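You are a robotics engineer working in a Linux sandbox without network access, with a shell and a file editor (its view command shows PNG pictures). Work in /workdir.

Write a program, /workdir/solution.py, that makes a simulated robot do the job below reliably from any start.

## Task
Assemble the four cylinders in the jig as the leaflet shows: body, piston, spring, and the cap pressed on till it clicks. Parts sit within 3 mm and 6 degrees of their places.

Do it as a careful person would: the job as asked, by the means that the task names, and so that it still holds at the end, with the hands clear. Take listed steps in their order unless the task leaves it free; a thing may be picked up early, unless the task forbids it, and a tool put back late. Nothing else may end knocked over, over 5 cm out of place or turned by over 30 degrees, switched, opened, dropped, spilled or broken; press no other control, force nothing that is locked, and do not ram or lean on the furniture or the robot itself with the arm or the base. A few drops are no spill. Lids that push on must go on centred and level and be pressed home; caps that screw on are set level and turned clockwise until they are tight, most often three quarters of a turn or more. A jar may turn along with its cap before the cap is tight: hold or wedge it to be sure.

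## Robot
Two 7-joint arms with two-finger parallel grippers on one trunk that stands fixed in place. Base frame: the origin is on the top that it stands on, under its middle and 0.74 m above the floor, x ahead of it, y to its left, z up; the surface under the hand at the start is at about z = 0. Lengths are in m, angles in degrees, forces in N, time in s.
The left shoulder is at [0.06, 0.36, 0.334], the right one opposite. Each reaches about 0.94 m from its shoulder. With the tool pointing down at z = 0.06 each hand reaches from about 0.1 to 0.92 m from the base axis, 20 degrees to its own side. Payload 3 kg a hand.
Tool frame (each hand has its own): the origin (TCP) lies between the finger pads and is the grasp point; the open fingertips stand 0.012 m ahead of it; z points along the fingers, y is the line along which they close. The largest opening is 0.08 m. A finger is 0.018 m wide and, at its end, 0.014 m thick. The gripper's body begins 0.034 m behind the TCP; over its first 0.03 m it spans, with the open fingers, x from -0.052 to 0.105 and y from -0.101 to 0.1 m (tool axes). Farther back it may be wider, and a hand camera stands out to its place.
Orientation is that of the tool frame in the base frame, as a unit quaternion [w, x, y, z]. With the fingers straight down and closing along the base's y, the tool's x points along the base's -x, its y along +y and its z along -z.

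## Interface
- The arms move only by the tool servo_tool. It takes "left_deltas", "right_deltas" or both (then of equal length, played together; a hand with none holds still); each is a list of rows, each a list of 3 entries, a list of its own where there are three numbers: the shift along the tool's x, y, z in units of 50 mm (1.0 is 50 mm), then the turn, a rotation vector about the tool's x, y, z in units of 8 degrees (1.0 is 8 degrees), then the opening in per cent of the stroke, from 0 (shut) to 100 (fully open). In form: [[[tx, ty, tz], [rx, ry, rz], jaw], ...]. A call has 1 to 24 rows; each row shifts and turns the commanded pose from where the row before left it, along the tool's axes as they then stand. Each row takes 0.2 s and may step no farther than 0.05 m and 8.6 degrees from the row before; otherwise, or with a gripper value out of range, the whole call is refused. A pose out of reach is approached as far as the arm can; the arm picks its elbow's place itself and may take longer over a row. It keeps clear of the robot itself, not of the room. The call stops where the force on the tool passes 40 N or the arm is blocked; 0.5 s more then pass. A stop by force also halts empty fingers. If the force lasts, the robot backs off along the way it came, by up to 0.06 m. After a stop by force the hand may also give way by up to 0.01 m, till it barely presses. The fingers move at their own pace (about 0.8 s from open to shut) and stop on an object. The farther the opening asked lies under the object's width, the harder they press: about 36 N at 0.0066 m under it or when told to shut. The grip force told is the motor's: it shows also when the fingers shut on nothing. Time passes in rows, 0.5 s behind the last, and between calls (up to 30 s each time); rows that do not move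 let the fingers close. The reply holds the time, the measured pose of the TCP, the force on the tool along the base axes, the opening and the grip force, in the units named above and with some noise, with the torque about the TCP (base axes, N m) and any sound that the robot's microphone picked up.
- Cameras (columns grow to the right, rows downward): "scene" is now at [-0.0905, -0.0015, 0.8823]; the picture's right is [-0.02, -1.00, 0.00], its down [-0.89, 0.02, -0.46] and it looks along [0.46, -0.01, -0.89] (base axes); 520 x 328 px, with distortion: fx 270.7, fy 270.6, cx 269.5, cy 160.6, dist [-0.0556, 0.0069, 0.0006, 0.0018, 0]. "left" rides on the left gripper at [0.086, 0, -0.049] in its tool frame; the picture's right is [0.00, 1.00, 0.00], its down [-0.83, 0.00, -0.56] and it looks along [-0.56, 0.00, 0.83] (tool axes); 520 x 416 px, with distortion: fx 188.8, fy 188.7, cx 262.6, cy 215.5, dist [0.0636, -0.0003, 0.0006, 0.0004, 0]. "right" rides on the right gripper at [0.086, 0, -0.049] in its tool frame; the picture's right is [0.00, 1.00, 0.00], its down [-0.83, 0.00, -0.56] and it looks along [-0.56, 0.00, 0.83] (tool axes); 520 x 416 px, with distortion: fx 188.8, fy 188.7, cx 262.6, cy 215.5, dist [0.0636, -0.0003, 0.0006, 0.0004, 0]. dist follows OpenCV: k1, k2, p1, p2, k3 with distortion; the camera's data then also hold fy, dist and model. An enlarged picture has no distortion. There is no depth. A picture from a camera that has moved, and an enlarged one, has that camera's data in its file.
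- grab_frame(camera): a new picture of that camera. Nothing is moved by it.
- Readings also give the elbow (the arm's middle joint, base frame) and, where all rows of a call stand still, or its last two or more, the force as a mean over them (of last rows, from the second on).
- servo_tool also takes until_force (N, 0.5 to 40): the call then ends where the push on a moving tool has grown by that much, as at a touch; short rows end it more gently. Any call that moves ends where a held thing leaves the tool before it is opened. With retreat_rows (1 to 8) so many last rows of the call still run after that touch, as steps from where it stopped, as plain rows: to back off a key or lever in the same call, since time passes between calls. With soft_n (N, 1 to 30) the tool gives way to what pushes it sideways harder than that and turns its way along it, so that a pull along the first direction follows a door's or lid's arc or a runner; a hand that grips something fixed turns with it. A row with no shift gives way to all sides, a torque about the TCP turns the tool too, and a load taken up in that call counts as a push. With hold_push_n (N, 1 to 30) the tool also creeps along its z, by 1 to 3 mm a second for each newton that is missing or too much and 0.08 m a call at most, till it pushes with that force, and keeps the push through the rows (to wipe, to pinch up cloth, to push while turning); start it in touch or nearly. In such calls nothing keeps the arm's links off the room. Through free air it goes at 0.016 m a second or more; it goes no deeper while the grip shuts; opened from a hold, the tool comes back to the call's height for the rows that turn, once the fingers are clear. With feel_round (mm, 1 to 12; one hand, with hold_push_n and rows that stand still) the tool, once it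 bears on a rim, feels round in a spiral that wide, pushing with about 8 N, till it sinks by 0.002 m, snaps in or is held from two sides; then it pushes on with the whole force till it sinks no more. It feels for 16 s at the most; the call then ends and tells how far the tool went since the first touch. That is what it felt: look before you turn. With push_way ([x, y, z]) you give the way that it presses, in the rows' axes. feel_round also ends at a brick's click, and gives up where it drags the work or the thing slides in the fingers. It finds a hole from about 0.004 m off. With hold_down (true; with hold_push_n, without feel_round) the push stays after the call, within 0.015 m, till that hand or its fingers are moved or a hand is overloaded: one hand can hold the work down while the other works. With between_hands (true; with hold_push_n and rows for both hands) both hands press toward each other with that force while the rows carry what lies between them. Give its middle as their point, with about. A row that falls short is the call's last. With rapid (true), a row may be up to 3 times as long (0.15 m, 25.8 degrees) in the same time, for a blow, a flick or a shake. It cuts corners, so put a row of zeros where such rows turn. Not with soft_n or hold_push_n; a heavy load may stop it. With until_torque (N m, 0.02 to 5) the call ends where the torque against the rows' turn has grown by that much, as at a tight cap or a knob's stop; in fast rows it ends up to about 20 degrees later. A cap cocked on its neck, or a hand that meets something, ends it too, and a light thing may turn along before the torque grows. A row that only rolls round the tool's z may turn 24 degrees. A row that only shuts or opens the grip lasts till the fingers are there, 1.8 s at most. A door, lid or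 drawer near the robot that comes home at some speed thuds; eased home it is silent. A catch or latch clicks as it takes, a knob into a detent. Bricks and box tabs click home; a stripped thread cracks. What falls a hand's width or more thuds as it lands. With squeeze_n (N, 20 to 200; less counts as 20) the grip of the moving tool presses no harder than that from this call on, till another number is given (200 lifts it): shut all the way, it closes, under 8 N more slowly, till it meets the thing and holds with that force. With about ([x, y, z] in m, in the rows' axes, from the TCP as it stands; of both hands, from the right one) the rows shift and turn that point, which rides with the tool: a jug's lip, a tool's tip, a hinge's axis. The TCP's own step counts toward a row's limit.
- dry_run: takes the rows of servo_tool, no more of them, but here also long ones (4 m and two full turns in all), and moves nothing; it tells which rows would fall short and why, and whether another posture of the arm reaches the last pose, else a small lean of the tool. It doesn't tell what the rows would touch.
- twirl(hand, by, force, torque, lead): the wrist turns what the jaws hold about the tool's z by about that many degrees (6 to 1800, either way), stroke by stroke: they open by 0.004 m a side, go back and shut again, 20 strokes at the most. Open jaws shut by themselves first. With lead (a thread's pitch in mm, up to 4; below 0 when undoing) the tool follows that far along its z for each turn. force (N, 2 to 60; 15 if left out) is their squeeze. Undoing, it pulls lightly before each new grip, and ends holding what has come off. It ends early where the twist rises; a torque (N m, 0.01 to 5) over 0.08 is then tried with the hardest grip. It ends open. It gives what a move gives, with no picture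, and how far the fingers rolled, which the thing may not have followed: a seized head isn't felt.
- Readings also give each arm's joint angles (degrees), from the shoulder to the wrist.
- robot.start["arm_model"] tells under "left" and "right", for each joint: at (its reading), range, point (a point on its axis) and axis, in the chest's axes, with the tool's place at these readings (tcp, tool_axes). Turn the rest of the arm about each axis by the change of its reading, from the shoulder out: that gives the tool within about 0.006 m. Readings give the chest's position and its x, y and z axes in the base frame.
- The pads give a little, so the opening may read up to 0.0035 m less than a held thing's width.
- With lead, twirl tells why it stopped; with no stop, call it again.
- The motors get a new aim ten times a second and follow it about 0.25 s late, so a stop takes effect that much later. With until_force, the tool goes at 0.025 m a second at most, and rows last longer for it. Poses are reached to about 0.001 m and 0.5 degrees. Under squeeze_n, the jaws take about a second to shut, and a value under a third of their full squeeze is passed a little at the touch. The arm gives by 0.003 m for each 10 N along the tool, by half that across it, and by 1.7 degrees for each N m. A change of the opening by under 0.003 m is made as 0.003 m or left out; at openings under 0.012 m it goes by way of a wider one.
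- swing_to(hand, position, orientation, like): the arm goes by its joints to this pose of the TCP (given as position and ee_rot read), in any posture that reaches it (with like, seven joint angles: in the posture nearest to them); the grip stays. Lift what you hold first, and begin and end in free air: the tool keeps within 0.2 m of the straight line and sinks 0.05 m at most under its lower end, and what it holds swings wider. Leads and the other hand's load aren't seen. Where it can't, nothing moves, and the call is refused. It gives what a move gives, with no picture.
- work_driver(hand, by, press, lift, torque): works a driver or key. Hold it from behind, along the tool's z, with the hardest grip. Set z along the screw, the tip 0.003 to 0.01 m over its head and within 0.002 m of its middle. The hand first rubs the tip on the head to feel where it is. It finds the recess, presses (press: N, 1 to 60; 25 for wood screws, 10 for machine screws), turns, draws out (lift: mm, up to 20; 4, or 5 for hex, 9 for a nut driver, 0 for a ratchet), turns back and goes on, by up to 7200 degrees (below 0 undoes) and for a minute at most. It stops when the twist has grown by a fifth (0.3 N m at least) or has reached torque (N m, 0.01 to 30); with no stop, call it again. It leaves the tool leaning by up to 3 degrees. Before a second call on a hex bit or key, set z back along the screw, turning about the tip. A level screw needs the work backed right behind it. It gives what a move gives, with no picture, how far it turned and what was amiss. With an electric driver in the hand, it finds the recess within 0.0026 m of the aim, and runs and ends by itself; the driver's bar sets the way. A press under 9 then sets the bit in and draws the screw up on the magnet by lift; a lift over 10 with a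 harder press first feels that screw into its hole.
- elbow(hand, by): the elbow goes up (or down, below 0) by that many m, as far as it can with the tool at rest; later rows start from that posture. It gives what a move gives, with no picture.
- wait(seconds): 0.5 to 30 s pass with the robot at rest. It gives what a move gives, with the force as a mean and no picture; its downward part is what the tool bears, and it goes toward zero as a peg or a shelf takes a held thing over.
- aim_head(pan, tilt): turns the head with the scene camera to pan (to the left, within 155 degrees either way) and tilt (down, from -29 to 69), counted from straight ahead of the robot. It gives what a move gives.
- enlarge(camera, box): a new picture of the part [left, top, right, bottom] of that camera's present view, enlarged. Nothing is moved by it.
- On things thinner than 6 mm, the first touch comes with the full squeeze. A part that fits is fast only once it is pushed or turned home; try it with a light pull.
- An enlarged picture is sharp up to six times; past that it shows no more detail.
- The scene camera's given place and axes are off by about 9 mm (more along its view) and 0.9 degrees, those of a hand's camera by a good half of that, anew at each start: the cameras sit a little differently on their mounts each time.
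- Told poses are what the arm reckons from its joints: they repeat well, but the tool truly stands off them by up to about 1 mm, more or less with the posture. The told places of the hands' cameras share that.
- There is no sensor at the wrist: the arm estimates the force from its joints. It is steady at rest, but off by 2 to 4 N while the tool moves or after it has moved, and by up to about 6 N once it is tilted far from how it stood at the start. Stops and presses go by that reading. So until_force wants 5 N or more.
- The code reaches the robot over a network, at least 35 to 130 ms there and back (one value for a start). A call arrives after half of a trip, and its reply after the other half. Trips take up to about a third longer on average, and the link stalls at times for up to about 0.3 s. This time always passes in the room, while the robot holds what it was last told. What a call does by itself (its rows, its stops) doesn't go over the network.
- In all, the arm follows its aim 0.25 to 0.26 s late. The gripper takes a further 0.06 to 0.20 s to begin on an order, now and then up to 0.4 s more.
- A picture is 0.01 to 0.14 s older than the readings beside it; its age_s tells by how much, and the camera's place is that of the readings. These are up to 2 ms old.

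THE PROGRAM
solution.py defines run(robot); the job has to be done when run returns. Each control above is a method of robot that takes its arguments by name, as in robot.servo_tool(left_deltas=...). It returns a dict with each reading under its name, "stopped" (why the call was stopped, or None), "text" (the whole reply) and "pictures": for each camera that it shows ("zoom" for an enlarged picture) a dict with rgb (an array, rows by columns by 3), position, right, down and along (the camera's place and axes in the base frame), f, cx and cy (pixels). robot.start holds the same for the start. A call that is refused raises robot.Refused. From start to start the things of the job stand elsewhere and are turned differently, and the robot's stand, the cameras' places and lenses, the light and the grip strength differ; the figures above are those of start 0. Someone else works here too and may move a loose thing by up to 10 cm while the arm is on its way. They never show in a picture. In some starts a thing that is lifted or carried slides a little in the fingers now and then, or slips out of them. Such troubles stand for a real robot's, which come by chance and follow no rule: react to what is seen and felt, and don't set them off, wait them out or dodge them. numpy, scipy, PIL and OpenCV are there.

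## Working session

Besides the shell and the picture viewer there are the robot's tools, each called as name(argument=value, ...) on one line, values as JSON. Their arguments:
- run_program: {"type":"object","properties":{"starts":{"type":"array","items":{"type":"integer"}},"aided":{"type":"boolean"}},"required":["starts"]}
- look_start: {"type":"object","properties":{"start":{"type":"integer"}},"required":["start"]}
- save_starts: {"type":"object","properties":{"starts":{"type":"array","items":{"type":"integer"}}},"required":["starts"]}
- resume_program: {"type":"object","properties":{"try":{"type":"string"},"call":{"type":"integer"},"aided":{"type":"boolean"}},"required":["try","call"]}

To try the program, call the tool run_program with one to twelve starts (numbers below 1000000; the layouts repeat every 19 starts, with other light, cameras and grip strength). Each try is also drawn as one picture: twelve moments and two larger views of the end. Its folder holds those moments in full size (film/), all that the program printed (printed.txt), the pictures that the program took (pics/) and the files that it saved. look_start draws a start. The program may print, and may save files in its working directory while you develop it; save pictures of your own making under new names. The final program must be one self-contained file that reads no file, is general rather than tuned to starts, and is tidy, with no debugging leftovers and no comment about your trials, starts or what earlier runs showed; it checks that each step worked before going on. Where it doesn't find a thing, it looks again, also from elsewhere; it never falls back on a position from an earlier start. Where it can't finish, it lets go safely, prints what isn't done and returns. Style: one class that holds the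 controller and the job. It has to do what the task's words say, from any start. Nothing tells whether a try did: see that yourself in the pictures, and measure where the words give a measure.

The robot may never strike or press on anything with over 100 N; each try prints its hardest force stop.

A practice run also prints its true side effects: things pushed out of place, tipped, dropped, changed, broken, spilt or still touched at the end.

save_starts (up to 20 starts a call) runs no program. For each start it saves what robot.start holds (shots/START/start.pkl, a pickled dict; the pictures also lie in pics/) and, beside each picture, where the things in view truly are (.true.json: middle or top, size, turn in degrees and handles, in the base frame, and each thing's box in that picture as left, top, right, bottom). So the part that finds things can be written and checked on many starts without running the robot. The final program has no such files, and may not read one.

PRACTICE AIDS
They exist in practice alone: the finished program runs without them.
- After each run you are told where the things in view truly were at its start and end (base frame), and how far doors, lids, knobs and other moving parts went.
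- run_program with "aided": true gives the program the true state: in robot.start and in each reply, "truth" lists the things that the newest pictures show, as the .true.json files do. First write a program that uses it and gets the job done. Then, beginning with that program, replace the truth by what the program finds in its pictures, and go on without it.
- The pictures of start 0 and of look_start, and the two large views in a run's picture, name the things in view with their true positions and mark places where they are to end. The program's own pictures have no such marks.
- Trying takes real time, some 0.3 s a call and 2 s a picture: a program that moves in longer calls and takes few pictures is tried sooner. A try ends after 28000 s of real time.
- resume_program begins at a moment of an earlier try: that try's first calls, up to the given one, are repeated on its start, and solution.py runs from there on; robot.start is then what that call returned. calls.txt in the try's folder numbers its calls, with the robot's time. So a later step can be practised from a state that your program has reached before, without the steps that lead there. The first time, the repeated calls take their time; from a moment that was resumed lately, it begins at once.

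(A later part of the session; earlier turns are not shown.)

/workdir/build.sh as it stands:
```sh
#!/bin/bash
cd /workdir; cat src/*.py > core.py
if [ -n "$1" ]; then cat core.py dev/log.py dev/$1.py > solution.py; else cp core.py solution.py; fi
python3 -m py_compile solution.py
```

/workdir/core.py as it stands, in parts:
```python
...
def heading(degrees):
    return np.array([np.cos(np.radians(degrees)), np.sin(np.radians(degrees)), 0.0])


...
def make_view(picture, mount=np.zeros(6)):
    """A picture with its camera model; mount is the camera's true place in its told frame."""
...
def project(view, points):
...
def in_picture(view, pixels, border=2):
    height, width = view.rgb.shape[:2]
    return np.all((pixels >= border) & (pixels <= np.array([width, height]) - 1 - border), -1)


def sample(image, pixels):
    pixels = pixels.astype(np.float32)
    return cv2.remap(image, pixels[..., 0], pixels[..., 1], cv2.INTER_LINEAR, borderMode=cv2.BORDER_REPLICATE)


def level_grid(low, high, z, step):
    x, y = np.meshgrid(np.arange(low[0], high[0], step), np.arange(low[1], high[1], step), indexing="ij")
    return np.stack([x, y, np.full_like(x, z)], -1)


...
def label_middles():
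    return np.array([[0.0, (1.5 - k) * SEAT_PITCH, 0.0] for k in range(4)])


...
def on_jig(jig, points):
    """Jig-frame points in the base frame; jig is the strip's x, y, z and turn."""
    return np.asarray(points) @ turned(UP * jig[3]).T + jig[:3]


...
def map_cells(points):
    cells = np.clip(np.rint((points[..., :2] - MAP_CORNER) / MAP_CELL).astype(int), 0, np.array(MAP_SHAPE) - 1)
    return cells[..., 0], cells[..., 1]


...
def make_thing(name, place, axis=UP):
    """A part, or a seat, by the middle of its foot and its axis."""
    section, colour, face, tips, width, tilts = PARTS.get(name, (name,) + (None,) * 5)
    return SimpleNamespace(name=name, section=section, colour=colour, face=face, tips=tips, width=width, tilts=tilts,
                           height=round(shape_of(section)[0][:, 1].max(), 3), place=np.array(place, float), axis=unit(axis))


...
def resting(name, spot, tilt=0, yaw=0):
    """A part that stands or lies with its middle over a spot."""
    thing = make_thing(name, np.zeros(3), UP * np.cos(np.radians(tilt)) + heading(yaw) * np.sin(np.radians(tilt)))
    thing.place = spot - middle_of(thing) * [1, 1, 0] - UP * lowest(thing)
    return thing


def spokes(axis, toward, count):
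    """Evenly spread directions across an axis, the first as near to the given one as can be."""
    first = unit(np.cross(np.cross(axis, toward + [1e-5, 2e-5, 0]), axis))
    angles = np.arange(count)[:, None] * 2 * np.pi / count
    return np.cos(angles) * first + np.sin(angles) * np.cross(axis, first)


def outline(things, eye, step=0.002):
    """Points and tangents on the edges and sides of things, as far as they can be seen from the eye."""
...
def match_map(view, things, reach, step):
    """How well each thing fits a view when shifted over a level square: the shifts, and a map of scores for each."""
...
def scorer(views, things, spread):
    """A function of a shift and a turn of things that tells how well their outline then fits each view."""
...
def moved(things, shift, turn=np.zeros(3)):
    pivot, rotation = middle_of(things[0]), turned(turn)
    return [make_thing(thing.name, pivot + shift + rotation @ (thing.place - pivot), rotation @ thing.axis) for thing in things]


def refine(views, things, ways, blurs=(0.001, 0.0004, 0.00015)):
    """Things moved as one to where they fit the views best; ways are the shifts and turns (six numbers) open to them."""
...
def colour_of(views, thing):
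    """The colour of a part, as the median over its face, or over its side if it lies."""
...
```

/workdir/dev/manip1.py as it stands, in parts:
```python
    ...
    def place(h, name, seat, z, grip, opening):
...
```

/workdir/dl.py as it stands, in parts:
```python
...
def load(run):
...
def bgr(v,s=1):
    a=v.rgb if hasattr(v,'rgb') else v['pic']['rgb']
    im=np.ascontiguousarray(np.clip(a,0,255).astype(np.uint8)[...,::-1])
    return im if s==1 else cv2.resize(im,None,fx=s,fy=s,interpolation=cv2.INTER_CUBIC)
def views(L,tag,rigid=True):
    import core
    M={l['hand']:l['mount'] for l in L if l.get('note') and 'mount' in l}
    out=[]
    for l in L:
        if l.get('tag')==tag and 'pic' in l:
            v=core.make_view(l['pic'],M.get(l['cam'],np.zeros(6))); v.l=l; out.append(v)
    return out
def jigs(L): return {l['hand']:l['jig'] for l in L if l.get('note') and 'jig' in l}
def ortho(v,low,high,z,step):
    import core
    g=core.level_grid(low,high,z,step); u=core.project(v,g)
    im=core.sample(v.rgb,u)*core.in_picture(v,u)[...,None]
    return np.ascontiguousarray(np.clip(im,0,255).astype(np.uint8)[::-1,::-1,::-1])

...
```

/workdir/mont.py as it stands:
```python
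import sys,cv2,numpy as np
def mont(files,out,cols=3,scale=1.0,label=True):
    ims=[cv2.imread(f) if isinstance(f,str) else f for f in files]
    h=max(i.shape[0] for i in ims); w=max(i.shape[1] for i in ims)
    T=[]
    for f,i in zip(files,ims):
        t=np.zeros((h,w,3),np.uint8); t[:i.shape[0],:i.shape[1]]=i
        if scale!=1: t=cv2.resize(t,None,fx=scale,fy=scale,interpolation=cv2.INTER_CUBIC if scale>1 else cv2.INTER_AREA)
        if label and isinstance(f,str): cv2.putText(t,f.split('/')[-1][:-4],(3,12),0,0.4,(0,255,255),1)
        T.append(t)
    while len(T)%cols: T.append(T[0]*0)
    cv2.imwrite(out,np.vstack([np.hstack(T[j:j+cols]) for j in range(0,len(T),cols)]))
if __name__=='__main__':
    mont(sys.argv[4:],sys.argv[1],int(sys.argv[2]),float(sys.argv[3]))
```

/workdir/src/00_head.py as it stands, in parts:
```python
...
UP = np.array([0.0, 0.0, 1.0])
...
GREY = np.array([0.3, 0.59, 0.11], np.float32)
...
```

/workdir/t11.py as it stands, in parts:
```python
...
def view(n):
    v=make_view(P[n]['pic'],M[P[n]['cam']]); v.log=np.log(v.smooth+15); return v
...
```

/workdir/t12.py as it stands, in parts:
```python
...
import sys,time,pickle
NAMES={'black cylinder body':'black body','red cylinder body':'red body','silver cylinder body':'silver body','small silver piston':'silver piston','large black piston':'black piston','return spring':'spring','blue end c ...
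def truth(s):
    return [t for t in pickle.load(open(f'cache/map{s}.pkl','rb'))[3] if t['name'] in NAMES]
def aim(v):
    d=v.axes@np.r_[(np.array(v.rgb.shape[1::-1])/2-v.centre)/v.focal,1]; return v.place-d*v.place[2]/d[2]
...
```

```bash
cd /workdir; ./build.sh; cat > t18.py <<'E'
from t12 import *
from multiprocessing import Pool
cv2.setNumThreads(1)
R=pickle.load(open('cache/cands.pkl','rb'))
SH=np.eye(6)[:3]
def one(s):
    L=load(f'cache/s{s}'); V=views(L,'tile'); T=truth(s); res=[]
    for r in R:
        if r[0]!=s or r[3]: continue
        _,name,z,tilt,sc,p,y,lab=r
        if sc<(0.18 if name=='spring' else 0.3): continue
        vs=[v for v in V if in_picture(v,project(v,p),30)]
        vs.sort(key=lambda v:np.linalg.norm(v.place-p)); vs=vs[:4]
        if not vs: continue
        for nm in ([name] if name!='black body' else ['black body','red body']):
            th=refine(vs,[resting(nm,p)],SH,(0.001,0.0005))
            res.append((s,nm,z,lab,sc,scorer(vs,th,0.0005)(),th[0].place,colour_of(vs,th[0])))
    return res
if __name__=='__main__':
    t0=time.time()
    O=sum(Pool(2).map(one,range(19)),[]); pickle.dump(O,open('cache/second.pkl','wb')); print(time.time()-t0)
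    for key in sorted({o[1:3] for o in O}):
        print(key)
        for lab in sorted({o[3] for o in O if o[1:3]==key}):
            g=[o for o in O if o[1:3]==key and o[3]==lab]
            f=lambda a:np.percentile(a,[0,10,50,90,100]).round(2)
            print('   ',lab,len(g),'score',f([o[5].mean() for o in g]),'z',f([o[6][2]*1e3 for o in g]).round(0),'grey',f([o[7]@GREY for o in g]).round(0))
E
python3 t18.py
```

```text
59.55357098579407
('black body', 0.003)
    - 96 score [0.17 0.25 0.32 0.37 0.78] z [-22. -11.   4.  16.  29.] grey [ 31.  75. 130. 181. 227.]
    BB 35 score [0.62 0.65 0.73 0.78 0.81] z [ 3.  3.  4. 28. 28.] grey [30. 32. 45. 57. 78.]
    BBL 1 score [0.66 0.66 0.66 0.66 0.66] z [29. 29. 29. 29. 29.] grey [61. 61. 61. 61. 61.]
    C 4 score [0.19 0.2  0.26 0.3  0.31] z [-8. -8. -3.  4.  5.] grey [59. 62. 69. 79. 83.]
    RB 19 score [0.55 0.56 0.58 0.61 0.61] z [3. 3. 4. 4. 4.] grey [ 56.  58.  73. 101. 108.]
    SB 19 score [0.61 0.63 0.65 0.67 0.67] z [3. 3. 4. 4. 5.] grey [117. 136. 168. 212. 248.]
    SP 16 score [0.21 0.21 0.23 0.25 0.26] z [-14. -14. -13. -12. -11.] grey [ 68.  69.  82. 100. 104.]
('black body', 0.028)
    - 119 score [0.31 0.33 0.65 0.74 0.79] z [-8.  3.  4. 11. 20.] grey [ 28.  36. 101. 195. 248.]
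    BB 32 score [0.62 0.64 0.74 0.79 0.81] z [ 3.  4. 27. 28. 28.] grey [31. 36. 46. 56. 79.]
    BBL 1 score [0.66 0.66 0.66 0.66 0.66] z [29. 29. 29. 29. 29.] grey [61. 61. 61. 61. 61.]
    RB 20 score [0.55 0.57 0.59 0.61 0.65] z [3. 3. 4. 4. 5.] grey [ 56.  56.  70. 101. 106.]
    SB 18 score [0.61 0.64 0.65 0.67 0.67] z [3. 3. 4. 4. 4.] grey [117. 140. 170. 214. 246.]
('black piston', 0.003)
    - 72 score [0.13 0.15 0.22 0.3  0.36] z [-26. -17.   1.  20.  37.] grey [ 19.  33.  51. 109. 205.]
    BB 9 score [0.11 0.14 0.18 0.21 0.25] z [-0.  1.  5.  7.  7.] grey [14. 14. 28. 40. 42.]
    BP 33 score [0.52 0.58 0.64 0.72 0.74] z [2. 3. 3. 4. 4.] grey [21. 25. 34. 44. 48.]
    C 18 score [0.14 0.19 0.26 0.29 0.35] z [-21. -19. -18.  -7.   3.] grey [52. 54. 68. 80. 93.]
    S 36 score [0.11 0.14 0.17 0.21 0.26] z [-31. -20. -14.   4.  13.] grey [ 57.  81.  96. 124. 132.]
    SP 22 score [0.46 0.49 0.54 0.56 0.57] z [3. 3. 4. 4. 5.] grey [111. 121. 151. 178. 184.]
('cap', 0.003)
    - 79 score [0.36 0.44 0.58 0.66 0.71] z [ 2.  4.  5.  8. 40.] grey [ 15. 121. 163. 233. 254.]
    BB 20 score [0.18 0.31 0.39 0.44 0.45] z [-7. -0.  3.  4.  4.] grey [12. 13. 26. 35. 37.]
    C 76 score [0.58 0.64 0.67 0.71 0.76] z [3. 4. 4. 5. 6.] grey [52. 56. 66. 82. 96.]
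    RB 1 score [0.44 0.44 0.44 0.44 0.44] z [0. 0. 0. 0. 0.] grey [27. 27. 27. 27. 27.]
    SB 14 score [0.37 0.39 0.67 0.71 0.73] z [ 6.  6. 16. 17. 18.] grey [ 97.  98. 113. 153. 175.]
('red body', 0.003)
    - 96 score [0.2  0.3  0.41 0.48 0.75] z [-22. -10.   1.  10.  30.] grey [ 28.  72. 129. 197. 232.]
    BB 35 score [0.36 0.6  0.7  0.74 0.77] z [ 3.  4.  5. 28. 28.] grey [27. 32. 45. 57. 78.]
    BBL 1 score [0.63 0.63 0.63 0.63 0.63] z [30. 30. 30. 30. 30.] grey [61. 61. 61. 61. 61.]
    C 4 score [0.37 0.37 0.38 0.4  0.4 ] z [-10. -10.  -9.  -8.  -8.] grey [58. 58. 65. 79. 83.]
    RB 19 score [0.62 0.64 0.7  0.74 0.76] z [3. 3. 3. 4. 4.] grey [ 56.  58.  73. 101. 108.]
    SB 19 score [0.74 0.75 0.78 0.8  0.84] z [3. 3. 4. 4. 5.] grey [117. 136. 168. 213. 248.]
    SP 16 score [0.14 0.14 0.16 0.17 0.18] z [-20. -18. -10.  -4.   0.] grey [ 66.  68.  83.  99. 104.]
('red body', 0.028)
    - 119 score [0.18 0.4  0.69 0.79 0.84] z [-10.  -4.   4.   5.  56.] grey [ 28.  36.  99. 194. 248.]
    BB 32 score [0.57 0.62 0.71 0.75 0.77] z [ 3.  4. 27. 28. 28.] grey [31. 36. 46. 56. 79.]
    BBL 1 score [0.63 0.63 0.63 0.63 0.63] z [30. 30. 30. 30. 30.] grey [61. 61. 61. 61. 61.]
    RB 20 score [0.62 0.66 0.71 0.74 0.79] z [3. 3. 3. 4. 5.] grey [ 56.  56.  71. 101. 106.]
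    SB 18 score [0.74 0.77 0.79 0.81 0.84] z [3. 3. 4. 4. 5.] grey [117. 140. 170. 214. 246.]
('silver piston', 0.003)
    - 46 score [0.08 0.11 0.22 0.27 0.28] z [-22. -14.   0.   9.  17.] grey [ 20.  45. 105. 163. 206.]
    BB 2 score [0.16 0.16 0.16 0.16 0.16] z [8. 8. 8. 8. 8.] grey [ 8.  9. 12. 16. 17.]
    BP 5 score [0.15 0.2  0.34 0.38 0.38] z [-8. -7. -1.  2.  3.] grey [22. 26. 33. 41. 44.]
    C 37 score [0.13 0.18 0.23 0.28 0.31] z [-20. -19. -14.   1.  12.] grey [52. 57. 66. 81. 95.]
    S 60 score [0.14 0.17 0.21 0.25 0.29] z [-16. -14.  -6.   2.   5.] grey [ 52.  78.  93. 119. 128.]
    SB 1 score [0.11 0.11 0.11 0.11 0.11] z [1. 1. 1. 1. 1.] grey [98. 98. 98. 98. 98.]
    SL 1 score [0.15 0.15 0.15 0.15 0.15] z [-4. -4. -4. -4. -4.] grey [91. 91. 91. 91. 91.]
    SP 37 score [0.61 0.65 0.73 0.79 0.81] z [4. 4. 5. 5. 6.] grey [ 98. 111. 142. 170. 182.]
('spring', 0.003)
    - 81 score [0.06 0.1  0.19 0.29 0.35] z [-15.  -2.   8.  23.  24.] grey [ 29.  35.  46. 165. 207.]
    C 48 score [0.11 0.15 0.2  0.24 0.28] z [ 4.  7.  9. 10. 10.] grey [51. 55. 67. 82. 93.]
    S 61 score [0.18 0.21 0.24 0.29 0.32] z [ 1.  3.  5.  8. 16.] grey [ 62.  85. 105. 130. 156.]
```

```bash
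cd /workdir; cat > t16.py <<'E'
from t12 import *
from mont import mont
ims=[]
for s in range(19):
    T=[t for t in truth(s) if t['name']=='return spring' and not t['tilt']]
    L=load(f'cache/s{s}'); V=views(L,'tile')
    for t in T:
        c=np.array(t['centre'])
        vs=[v for v in V if in_picture(v,project(v,c),25)]
        vs.sort(key=lambda v:np.linalg.norm(v.place-c))
        if not vs: print(s,c,'unseen'); continue
        for v in vs[:1]:
            im=ortho(v,c[:2]-0.02,c[:2]+0.02,0.012,0.0003)[:132,:132].copy()
            cv2.putText(im,f'{s} n{len(vs)}',(3,12),0,0.4,(0,255,255),1); ims.append(im)
mont(ims,'v/a.png',10,1)
L=load(15)
ims=[bgr(l) for l in L if 'pic' in l and l['tag'].endswith('z') and 325<l['n']<360]
print([(l['n'],l['tag']) for l in L if 'pic' in l and l['tag'].endswith('z') and 325<l['n']<360])
mont(ims,'v/b.png',3,0.8)
E
python3 t16.py
```

```text
[(330, 'hoverz'), (335, 'openz'), (338, 'shutz'), (344, 'carryz'), (346, 'targetz'), (351, 'downz'), (355, 'afterz')]
```

View /workdir/v/a.png

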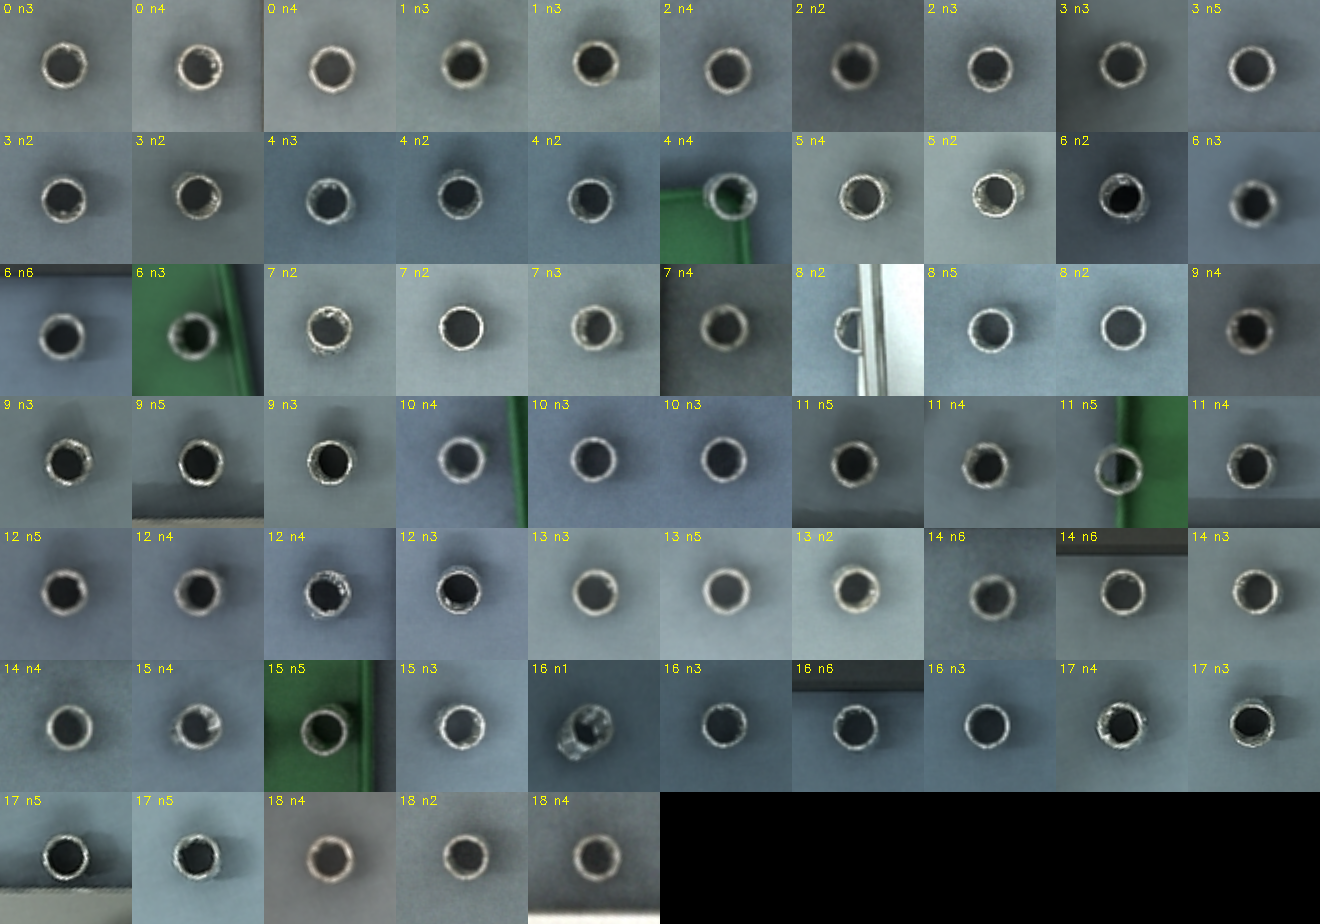

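View /workdir/v/b.png

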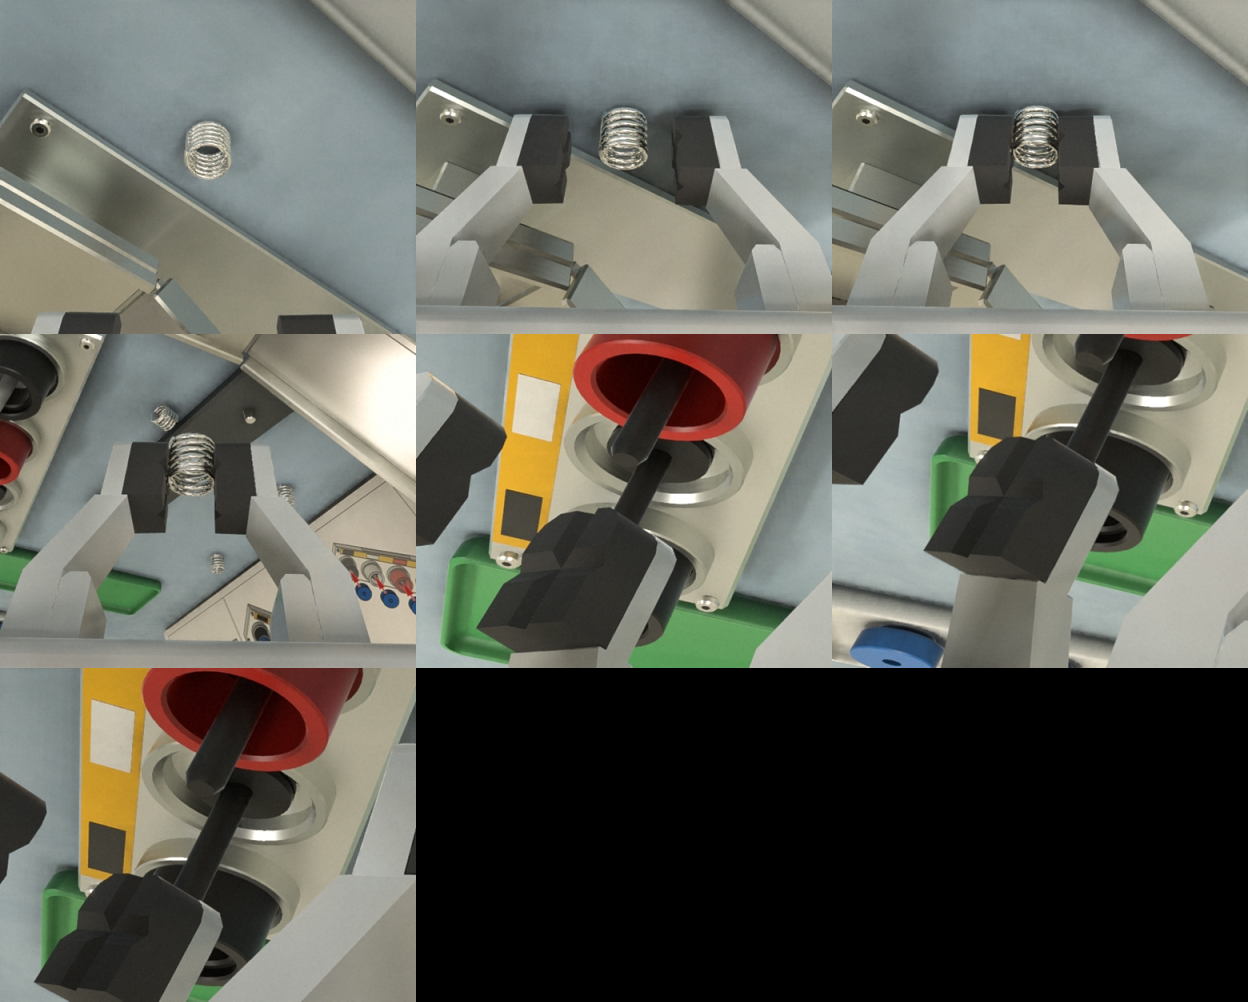

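```bash
cd /workdir; cat > t19.py <<'E'
from t12 import *
from multiprocessing import Pool
cv2.setNumThreads(1)
def ring_map(view, middle, reach):
    step=0.0005
    grid = level_grid(middle - reach, middle + reach, middle[2], step)
    pixels = project(view, grid)
    grey = cv2.GaussianBlur(np.log(sample(view.rgb, pixels).min(2) + 15),(0,0),1.0)
    out=0
    for way in spokes(UP, heading(0), 16):
        inside, wire, outside = (np.roll(grey, np.rint(way[:2] * r / step).astype(int), (0, 1)) for r in (0.0032, 0.0062, 0.0092))
        c = np.minimum(wire - inside, 2*(wire - outside))
        out = out + np.clip(c / 0.4, -0.3, 1) / 16
    return grid, out * in_picture(view, pixels, 20)
def one(s):
    L=load(f'cache/s{s}'); V=views(L,'tile'); T=truth(s); H,_,J,_=pickle.load(open(f'cache/map{s}.pkl','rb')); t0=time.time()
    low=ndimage.minimum_filter(H,9)<0.05; res=[]; pk=[]
    for v in V:
        c=aim(v)+UP*0.014
        g,m=ring_map(v,c,0.13); m=m*low[map_cells(g)]
        for i in np.argwhere((m==ndimage.maximum_filter(m,25))&(m>0.1)): pk.append((m[tuple(i)],g[tuple(i)],0))
    pk.sort(key=lambda p:-p[0]); keep=[]
    for p in pk:
        if all(np.linalg.norm(p[1]-q[1])>0.012 for q in keep): keep.append(p)
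    for sc,p,y in keep[:14]:
        t=min(T,key=lambda t:np.linalg.norm(np.array(t['centre'][:2])-p[:2])); d=np.linalg.norm(np.array(t['centre'][:2])-p[:2])
        res.append((s,sc,p,y,(''.join(w[0] for w in NAMES[t['name']].split()).upper()+('L' if t['tilt'] else '') if d<0.012 or d<0.025 and 'spring' not in t['name'] else '-')))
    return res
if __name__=='__main__':
    t0=time.time()
    R=sum(Pool(2).map(one,range(19)),[]); pickle.dump(R,open('cache/rings.pkl','wb'))
    for s in range(0,19): print('  ',s,sum(t['name']=='return spring' and t['tilt']==0 for t in truth(s)),' '.join(f'{r[1]*100:.0f}{r[4]}' for r in R if r[0]==s))
    print(time.time()-t0)
E
python3 t19.py
```

```text
   0 3 100S 96S 95S 54- 53- 40SP 39- 36- 36- 36SP 30- 30- 29- 29-
   1 2 92S 81S 48- 43- 38- 36- 35- 35- 34- 34- 32- 31SL 30- 30-
   2 3 100S 100S 98S 47- 43- 38- 38- 36SB 36- 35- 35- 33SP 33- 33-
   3 4 100S 100S 95S 94S 53- 50- 41- 38SP 38- 37- 36- 31BB 30- 30-
   4 4 100S 100S 100S 97S 44- 39- 38- 38- 36- 34- 33BB 33- 33- 33-
   5 2 99S 97S 54- 52- 40- 39- 39SP 38- 36- 35SL 33- 33- 33- 31-
   6 4 100S 100S 100S 100S 46- 42- 40- 39- 36- 34- 34- 34- 33- 33-
   7 4 100S 99S 96S 93S 52- 45- 38- 37- 37- 35- 34- 34- 34SP 34SP
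   8 3 100S 99S 74S 50- 50- 41- 41SP 37- 37- 36- 36BB 35- 34- 34-
   9 4 100S 92S 89S 89S 52- 39- 35- 34- 34- 34- 33- 32- 32- 32-
   10 3 100S 100S 100S 55- 48- 42- 40- 39- 38- 35SP 35- 34- 34- 33-
   11 4 100S 100S 100S 99S 42- 40- 38- 36- 36- 36- 34BB 34- 34- 34-
   12 4 100S 99S 98S 87S 41- 39- 38- 36- 36- 34- 34- 34- 33- 32-
   13 3 98S 97S 97S 49- 44- 40- 39- 38- 33- 33SP 31- 30- 30- 30SP
   14 4 100S 100S 100S 91S 57- 41- 40- 37- 34SP 34- 31- 31- 30- 29-
   15 3 100S 100S 100S 49- 43- 40- 39- 35- 35SP 35- 34- 33- 33- 31-
   16 4 100S 100S 100S 50- 43- 40- 39- 38- 38BB 36- 33- 32- 32- 32-
   17 4 100S 100S 93S 82S 49- 42- 42BB 40- 37- 37- 36- 35- 34- 33-
   18 3 100S 96S 93S 62- 54- 45- 40SP 38- 35- 33SL 32- 31SP 29- 28-
16.959328413009644
```

```bash
cd /workdir; cat > t20.py <<'E'
from t19 import *
from t17 import stripe_map
for s in range(19):
    J=pickle.load(open(f'cache/map{s}.pkl','rb'))[2]
    print(s,J['left'][[0,1,3]].round(3),[(t['centre'],t['tilt']) for t in truth(s) if 'spring' in t['name']])
s=16
L=load(f'cache/s{s}'); V=views(L,'tile')
for v in V: print(aim(v).round(2),v.place.round(2),end=' | ')
print(open('cache/s16/printed.txt').read()[-1500:])
E
python3 t20.py
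```

```text
0 [ 0.261 -0.021  0.001] [([0.39, 0.07, 0.007], 90), ([0.521, -0.101, 0.007], 0), ([0.389, 0.241, 0.007], 0), ([0.512, 0.03, 0.007], 0)]
1 [0.262 0.08  0.002] [([0.515, 0.034, 0.007], 0), ([0.176, 0.005, 0.007], 0), ([0.136, -0.221, 0.007], 90), ([0.395, -0.343, 0.007], 90)]
2 [ 0.261 -0.22  -0.002] [([0.483, -0.168, 0.007], 0), ([0.507, -0.661, 0.007], 0), ([0.437, 0.095, 0.01], 90), ([0.145, -0.023, 0.007], 0)]
3 [ 0.262 -0.021 -0.001] [([0.49, 0.386, 0.007], 0), ([0.464, -0.088, 0.007], 0), ([0.144, -0.102, 0.007], 0), ([0.148, -0.019, 0.007], 0)]
4 [0.261 0.03  0.001] [([0.506, 0.133, 0.007], 0), ([0.13, 0.063, 0.007], 0), ([0.156, 0.135, 0.007], 0), ([0.446, -0.216, 0.017], 0)]
5 [ 0.262 -0.02  -0.001] [([0.484, -0.006, 0.007], 0), ([0.575, -0.365, 0.007], 90), ([0.165, -0.005, 0.007], 0), ([0.374, -0.316, 0.007], 90)]
6 [ 0.262  0.08  -0.002] [([0.515, 0.184, 0.007], 0), ([0.467, -0.059, 0.007], 0), ([0.369, 0.03, 0.007], 0), ([0.313, -0.173, 0.011], 0)]
7 [ 0.262 -0.02  -0.001] [([0.536, 0.281, 0.007], 0), ([0.189, 0.199, 0.007], 0), ([0.209, 0.01, 0.007], 0), ([0.364, -0.427, 0.007], 0)]
8 [ 0.262  0.03  -0.002] [([0.486, 0.268, 0.011], 0), ([0.418, 0.146, 0.007], 0), ([0.37, -0.061, 0.007], 90), ([0.181, 0.071, 0.007], 0)]
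9 [ 0.211  0.08  -0.   ] [([0.389, -0.056, 0.007], 0), ([0.446, 0.102, 0.007], 0), ([0.301, 0.112, 0.007], 0), ([0.13, 0.196, 0.007], 0)]
10 [ 0.261  0.079 -0.006] [([0.417, -0.073, 0.007], 0), ([0.485, -0.067, 0.007], 90), ([0.208, 0.038, 0.007], 0), ([0.207, -0.036, 0.007], 0)]
11 [0.262 0.08  0.002] [([0.458, -0.134, 0.007], 0), ([0.378, -0.052, 0.007], 0), ([0.291, -0.099, 0.017], 0), ([0.355, 0.077, 0.007], 0)]
12 [ 0.262 -0.119  0.002] [([0.488, -0.178, 0.007], 0), ([0.479, -0.103, 0.007], 0), ([0.281, 0.044, 0.007], 0), ([0.171, 0.092, 0.007], 0)]
13 [ 0.261  0.079 -0.001] [([0.49, 0.112, 0.007], 0), ([0.3, 0.254, 0.007], 0), ([0.4, -0.05, 0.007], 90), ([0.161, -0.172, 0.007], 0)]
14 [ 0.262  0.03  -0.002] [([0.366, 0.003, 0.007], 0), ([0.376, 0.103, 0.007], 0), ([0.207, 0.283, 0.007], 0), ([0.221, -0.073, 0.007], 0)]
15 [ 0.261  0.08  -0.001] [([0.368, 0.073, 0.007], 0), ([0.39, -0.183, 0.011], 0), ([0.436, 0.209, 0.007], 0), ([0.46, 0.048, 0.007], 90)]
16 [ 0.262  0.03  -0.002] [([0.576, 0.326, 0.007], 0), ([0.486, 0.034, 0.007], 0), ([0.377, 0.106, 0.007], 0), ([0.214, 0.095, 0.007], 0)]
17 [ 0.262 -0.02   0.   ] [([0.484, 0.092, 0.007], 0), ([0.144, 0.026, 0.007], 0), ([0.343, 0.042, 0.007], 0), ([0.237, 0.199, 0.007], 0)]
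18 [ 0.261 -0.02  -0.001] [([0.502, 0.07, 0.007], 0), ([0.373, 0.257, 0.01], 90), ([0.164, -0.046, 0.007], 0), ([0.35, -0.124, 0.007], 0)]
[0.19 0.08 0.  ] [0.2  0.07 0.35] | [0.32 0.08 0.  ] [0.33 0.08 0.35] | [0.45 0.08 0.  ] [0.46 0.07 0.35] | [0.44 0.21 0.  ] [0.46 0.2  0.35] | [0.31 0.21 0.  ] [0.33 0.2  0.35] | [0.19 0.21 0.  ] [0.2  0.2  0.35] | [0.19 0.34 0.  ] [0.2  0.34 0.35] | [0.32 0.34 0.  ] [0.33 0.34 0.35] | [0.45 0.34 0.  ] [0.46 0.33 0.35] | [0.45 0.46 0.  ] [0.46 0.45 0.35] | [0.32 0.46 0.  ] [0.33 0.45 0.35] | [0.18 0.46 0.  ] [0.2  0.45 0.35] | [ 0.2  -0.05  0.  ] [ 0.21 -0.05  0.36] | [ 0.32 -0.05  0.  ] [ 0.33 -0.05  0.36] | [ 0.45 -0.05  0.  ] [ 0.46 -0.05  0.36] | [ 0.45 -0.18  0.  ] [ 0.46 -0.18  0.36] | [ 0.32 -0.18  0.  ] [ 0.33 -0.18  0.36] | [ 0.19 -0.18  0.  ] [ 0.2  -0.18  0.36] | [ 0.2  -0.31  0.  ] [ 0.21 -0.31  0.36] | [ 0.32 -0.31  0.  ] [ 0.33 -0.31  0.36] | [ 0.45 -0.31  0.  ] [ 0.46 -0.31  0.36] | [ 0.46 -0.43  0.  ] [ 0.46 -0.43  0.36] | [ 0.32 -0.42  0.  ] [ 0.33 -0.43  0.36] | [ 0.19 -0.43  0.  ] [ 0.21 -0.43  0.36] | left mount [ 0.521  -2.6106  0.1643] [-0.0657  0.0422 -0.5558] jig [261.6003  30.2732  14.      -2.2498]
right mount [ -0.6759   3.8367 -16.7332] [-0.1421  0.3139 -0.0448] jig [262.8398  30.0853  14.      -1.3027]
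[((0.576, 0.326, 0.007), 0, 121.0), ((0.486, 0.034, 0.007), 0, -40.0), ((0.377, 0.106, 0.007), 0, 100.0), ((0.214, 0.095, 0.007), 0, -47.0)]
```

```bash
cd /workdir; cat > t21.py <<'E'
from t12 import *
from mont import mont
L=load(15); M={l['hand']:l['mount'] for l in L if l.get('note') and 'mount' in l}
def V(n):
    l=[l for l in L if l.get('n')==n and 'pic' in l][0]; v=make_view(l['pic'],M[l['cam']]); v.l=l; return v
def draw(v,things,s=1):
    im=bgr(v,s); p,_=outline(things,v.place)
    for u in project(v,p): cv2.circle(im,tuple(np.int32(np.rint(((u+0.5)*s-0.5)*16))),6,(0,0,255),-1,cv2.LINE_AA,4)
    return im
if __name__=='__main__':
    notes=[l for l in L if l.get('note') and l.get('step')=='pick']
    ims=[]
    for nt in notes:
        ns=[l['n'] for l in L if 'pic' in l and l['tag'] in('hoverz','openz') and nt['n']-1<l['n']<nt['n']+12][:2]
        if len(ns)<2: continue
        vs=[V(n) for n in ns]; name=NAMES[nt['name']]; p=nt['p']
        g=make_thing(name,p+[0.003,-0.002,0])
        t0=time.time()
        sh,m=match_map(vs[0],[g],0.012,0.0005); i=np.unravel_index(m[0].argmax(),m[0].shape); a=moved([g],sh[i])
        b=refine(vs[:1],a,np.eye(6)[:2]); c=refine(vs,b,np.eye(6)[:3]); d=refine(vs[1:],b,np.eye(6)[:2])
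        print(ns,name,'%.2f'%m.max(),'|',((a[0].place-p)*1e3).round(1),((b[0].place-p)*1e3).round(1),((c[0].place-p)*1e3).round(1),((d[0].place-p)*1e3).round(1),scorer(vs,c,0.0004)().round(2),'%.1fs'%(time.time()-t0))
        if name in('spring','cap'): ims+=[draw(v,c) for v in vs]
    mont(ims[:4],'v/a.png',2,1)
E
python3 t21.py
```

```text
[38, 43] black body 0.65 | [-0.5 -0.5  0. ] [-0.3 -0.4  0. ] [-0.  -0.4 -0.3] [-0.3 -0.4  0. ] [0.81 0.83] 0.3s
[65, 70] red body 0.59 | [ 0.  -0.5  0. ] [ 0.1 -0.7  0. ] [ 0.4 -0.6 -0.3] [ 0.1 -0.8  0. ] [0.77 0.8 ] 0.2s
[91, 99] silver body 0.00 | [ -9. -14.   0.] [ -9. -14.   0.] [-0.6  2.1 -0.3] [-0.9  2.2  0. ] [0.   0.71] 0.3s
[119, 124] black body 0.00 | [ -9. -14.   0.] [ -9. -14.   0.] [ 0.1 -0.3 -0.8] [-0.9  0.3  0. ] [0.   0.81] 0.3s
[150, 155] silver piston 0.63 | [0. 1. 0.] [0.1 0.8 0. ] [ 0.2  0.9 -0.1] [0.2 1.  0. ] [0.77 0.76] 0.2s
[179, 184] black piston 0.62 | [0.5 1.5 0. ] [0.3 1.3 0. ] [ 0.7  1.2 -0.6] [0.2 1.2 0. ] [0.85 0.87] 0.2s
[207, 212] black piston 0.00 | [ -9. -14.   0.] [ -9. -14.   0.] [ 0.2  2.  -0.8] [-0.2  1.4  0. ] [0.   0.87] 0.4s
[237, 242] silver piston 0.54 | [-1.   1.5  0. ] [-0.6  1.7  0. ] [-0.2  2.  -0.7] [-0.5  1.5  0. ] [0.78 0.67] 0.2s
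[265, 270] spring 0.20 | [-4.   0.5  0. ] [-4.2  0.7  0. ] [ 2.7  2.9 -3.4] [-1.  -0.2  0. ] [0.2  0.25] 0.2s
[291, 297] spring 0.19 | [-0.5  0.   0. ] [-0.6 -0.2  0. ] [ 3.5 -3.5 -6.8] [-0.8 -0.1  0. ] [0.21 0.21] 0.2s
[330, 335] spring 0.16 | [ 0.5 -0.5  0. ] [ 0.5 -0.5  0. ] [ 1.8 -2.  -2.7] [-0.4  1.1  0. ] [0.17 0.21] 0.2s
[362, 367] cap 0.62 | [0.  1.5 0. ] [0.  1.6 0. ] [ 0.1  1.5 -0.1] [0.  1.6 0. ] [0.71 0.78] 0.2s
[402, 407] cap 0.54 | [1.5 2.  0. ] [1.5 2.  0. ] [ 1.9 -0.2 -0.6] [-0.   0.8  0. ] [0.69 0.53] 0.2s
```

View /workdir/v/a.png

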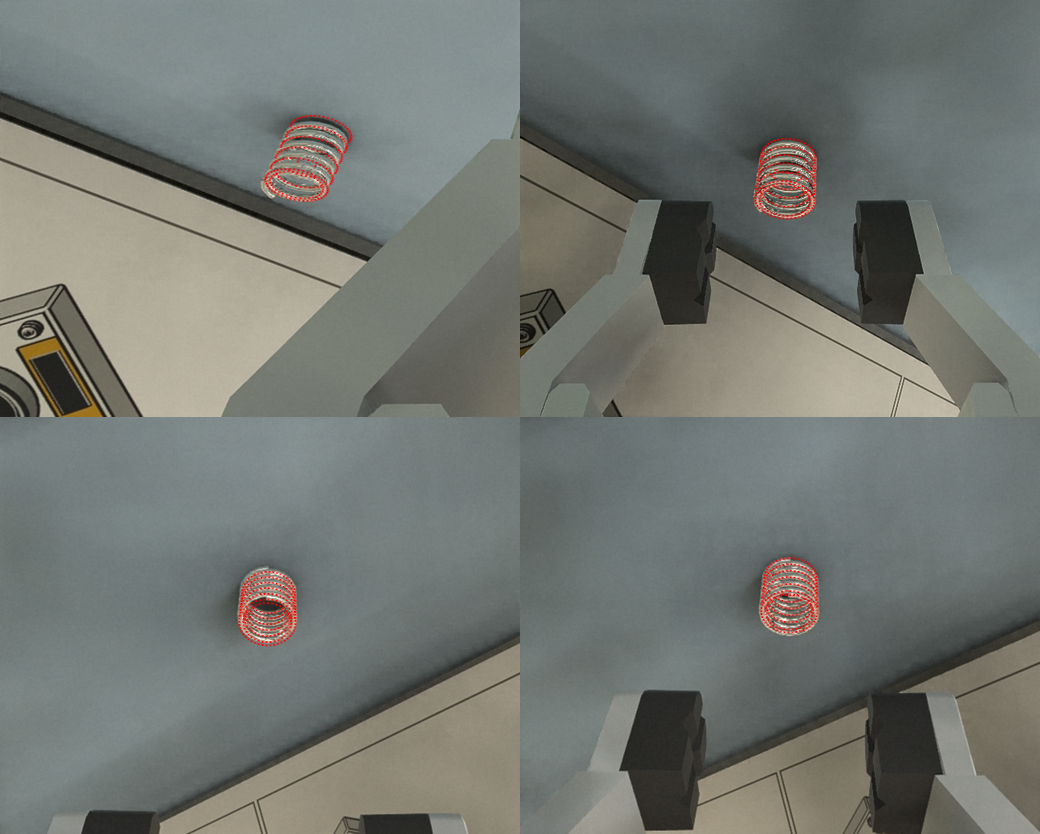

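```bash
cd /workdir; cat > t22.py <<'E'
from t12 import *
O=pickle.load(open('cache/second.pkl','rb'))
rows={}
for s in range(19):
    L=load(f'cache/s{s}'); V=views(L,'tile'); J=jigs(L)
    for o in O:
        if o[0]!=s or o[5].mean()<0.5: continue
        if (o[1],o[3]) not in [('black body','BB'),('red body','RB'),('red body','SB'),('black piston','BP'),('silver piston','SP'),('cap','C')]: continue
        p=o[6]; vs=[v for v in V if in_picture(v,project(v,p),30)]; vs.sort(key=lambda v:np.linalg.norm(v.place-p)); vs=vs[:4]
        usual=np.mean([np.median(v.rgb@GREY) for v in vs]); c=o[7]
        rows.setdefault(o[3],[]).append([c@GREY,c@GREY/usual,c[0]/c[1:].max(),c[2]/c[0]])
    for k,m in enumerate(label_middles()):
        p=on_jig(J['left'],m); vs=[v for v in V if in_picture(v,project(v,p),30)]
        c=np.median([sample(v.smooth,project(v,p)[None,None])[0,0] for v in vs],0); usual=np.mean([np.median(v.rgb@GREY) for v in vs])
        rows.setdefault(f'label{k}',[]).append([c@GREY,c@GREY/usual,c[0]/c[1:].max(),c[2]/c[0]])
for k,r in rows.items(): print(k,len(r),np.min(r,0).round(2),np.max(r,0).round(2))
E
python3 t22.py
```

```text
BB 67 [29.61  0.29  0.84  0.82] [79.11  0.55  1.09  1.19]
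SB 37 [117.13   1.07   0.87   0.87] [248.22   1.63   1.06   1.15]
RB 39 [55.5   0.56  1.98  0.21] [107.76   0.77   3.78   0.49]
SP 37 [97.57  1.16  0.87  0.92] [182.34   1.61   1.02   1.15]
BP 33 [21.4   0.24  0.84  0.86] [48.16  0.4   1.04  1.19]
C 76 [51.67  0.58  0.24  2.63] [95.78  0.79  0.38  4.18]
label0 19 [32.6   0.31  0.86  0.82] [62.32  0.43  1.1   1.16]
label1 19 [60.11  0.57  2.51  0.22] [95.67  0.68  3.64  0.37]
label2 19 [134.97   1.33   0.91   0.88] [192.64   1.48   1.03   1.1 ]
label3 19 [32.2   0.32  0.87  0.89] [59.81  0.43  1.03  1.16]
```

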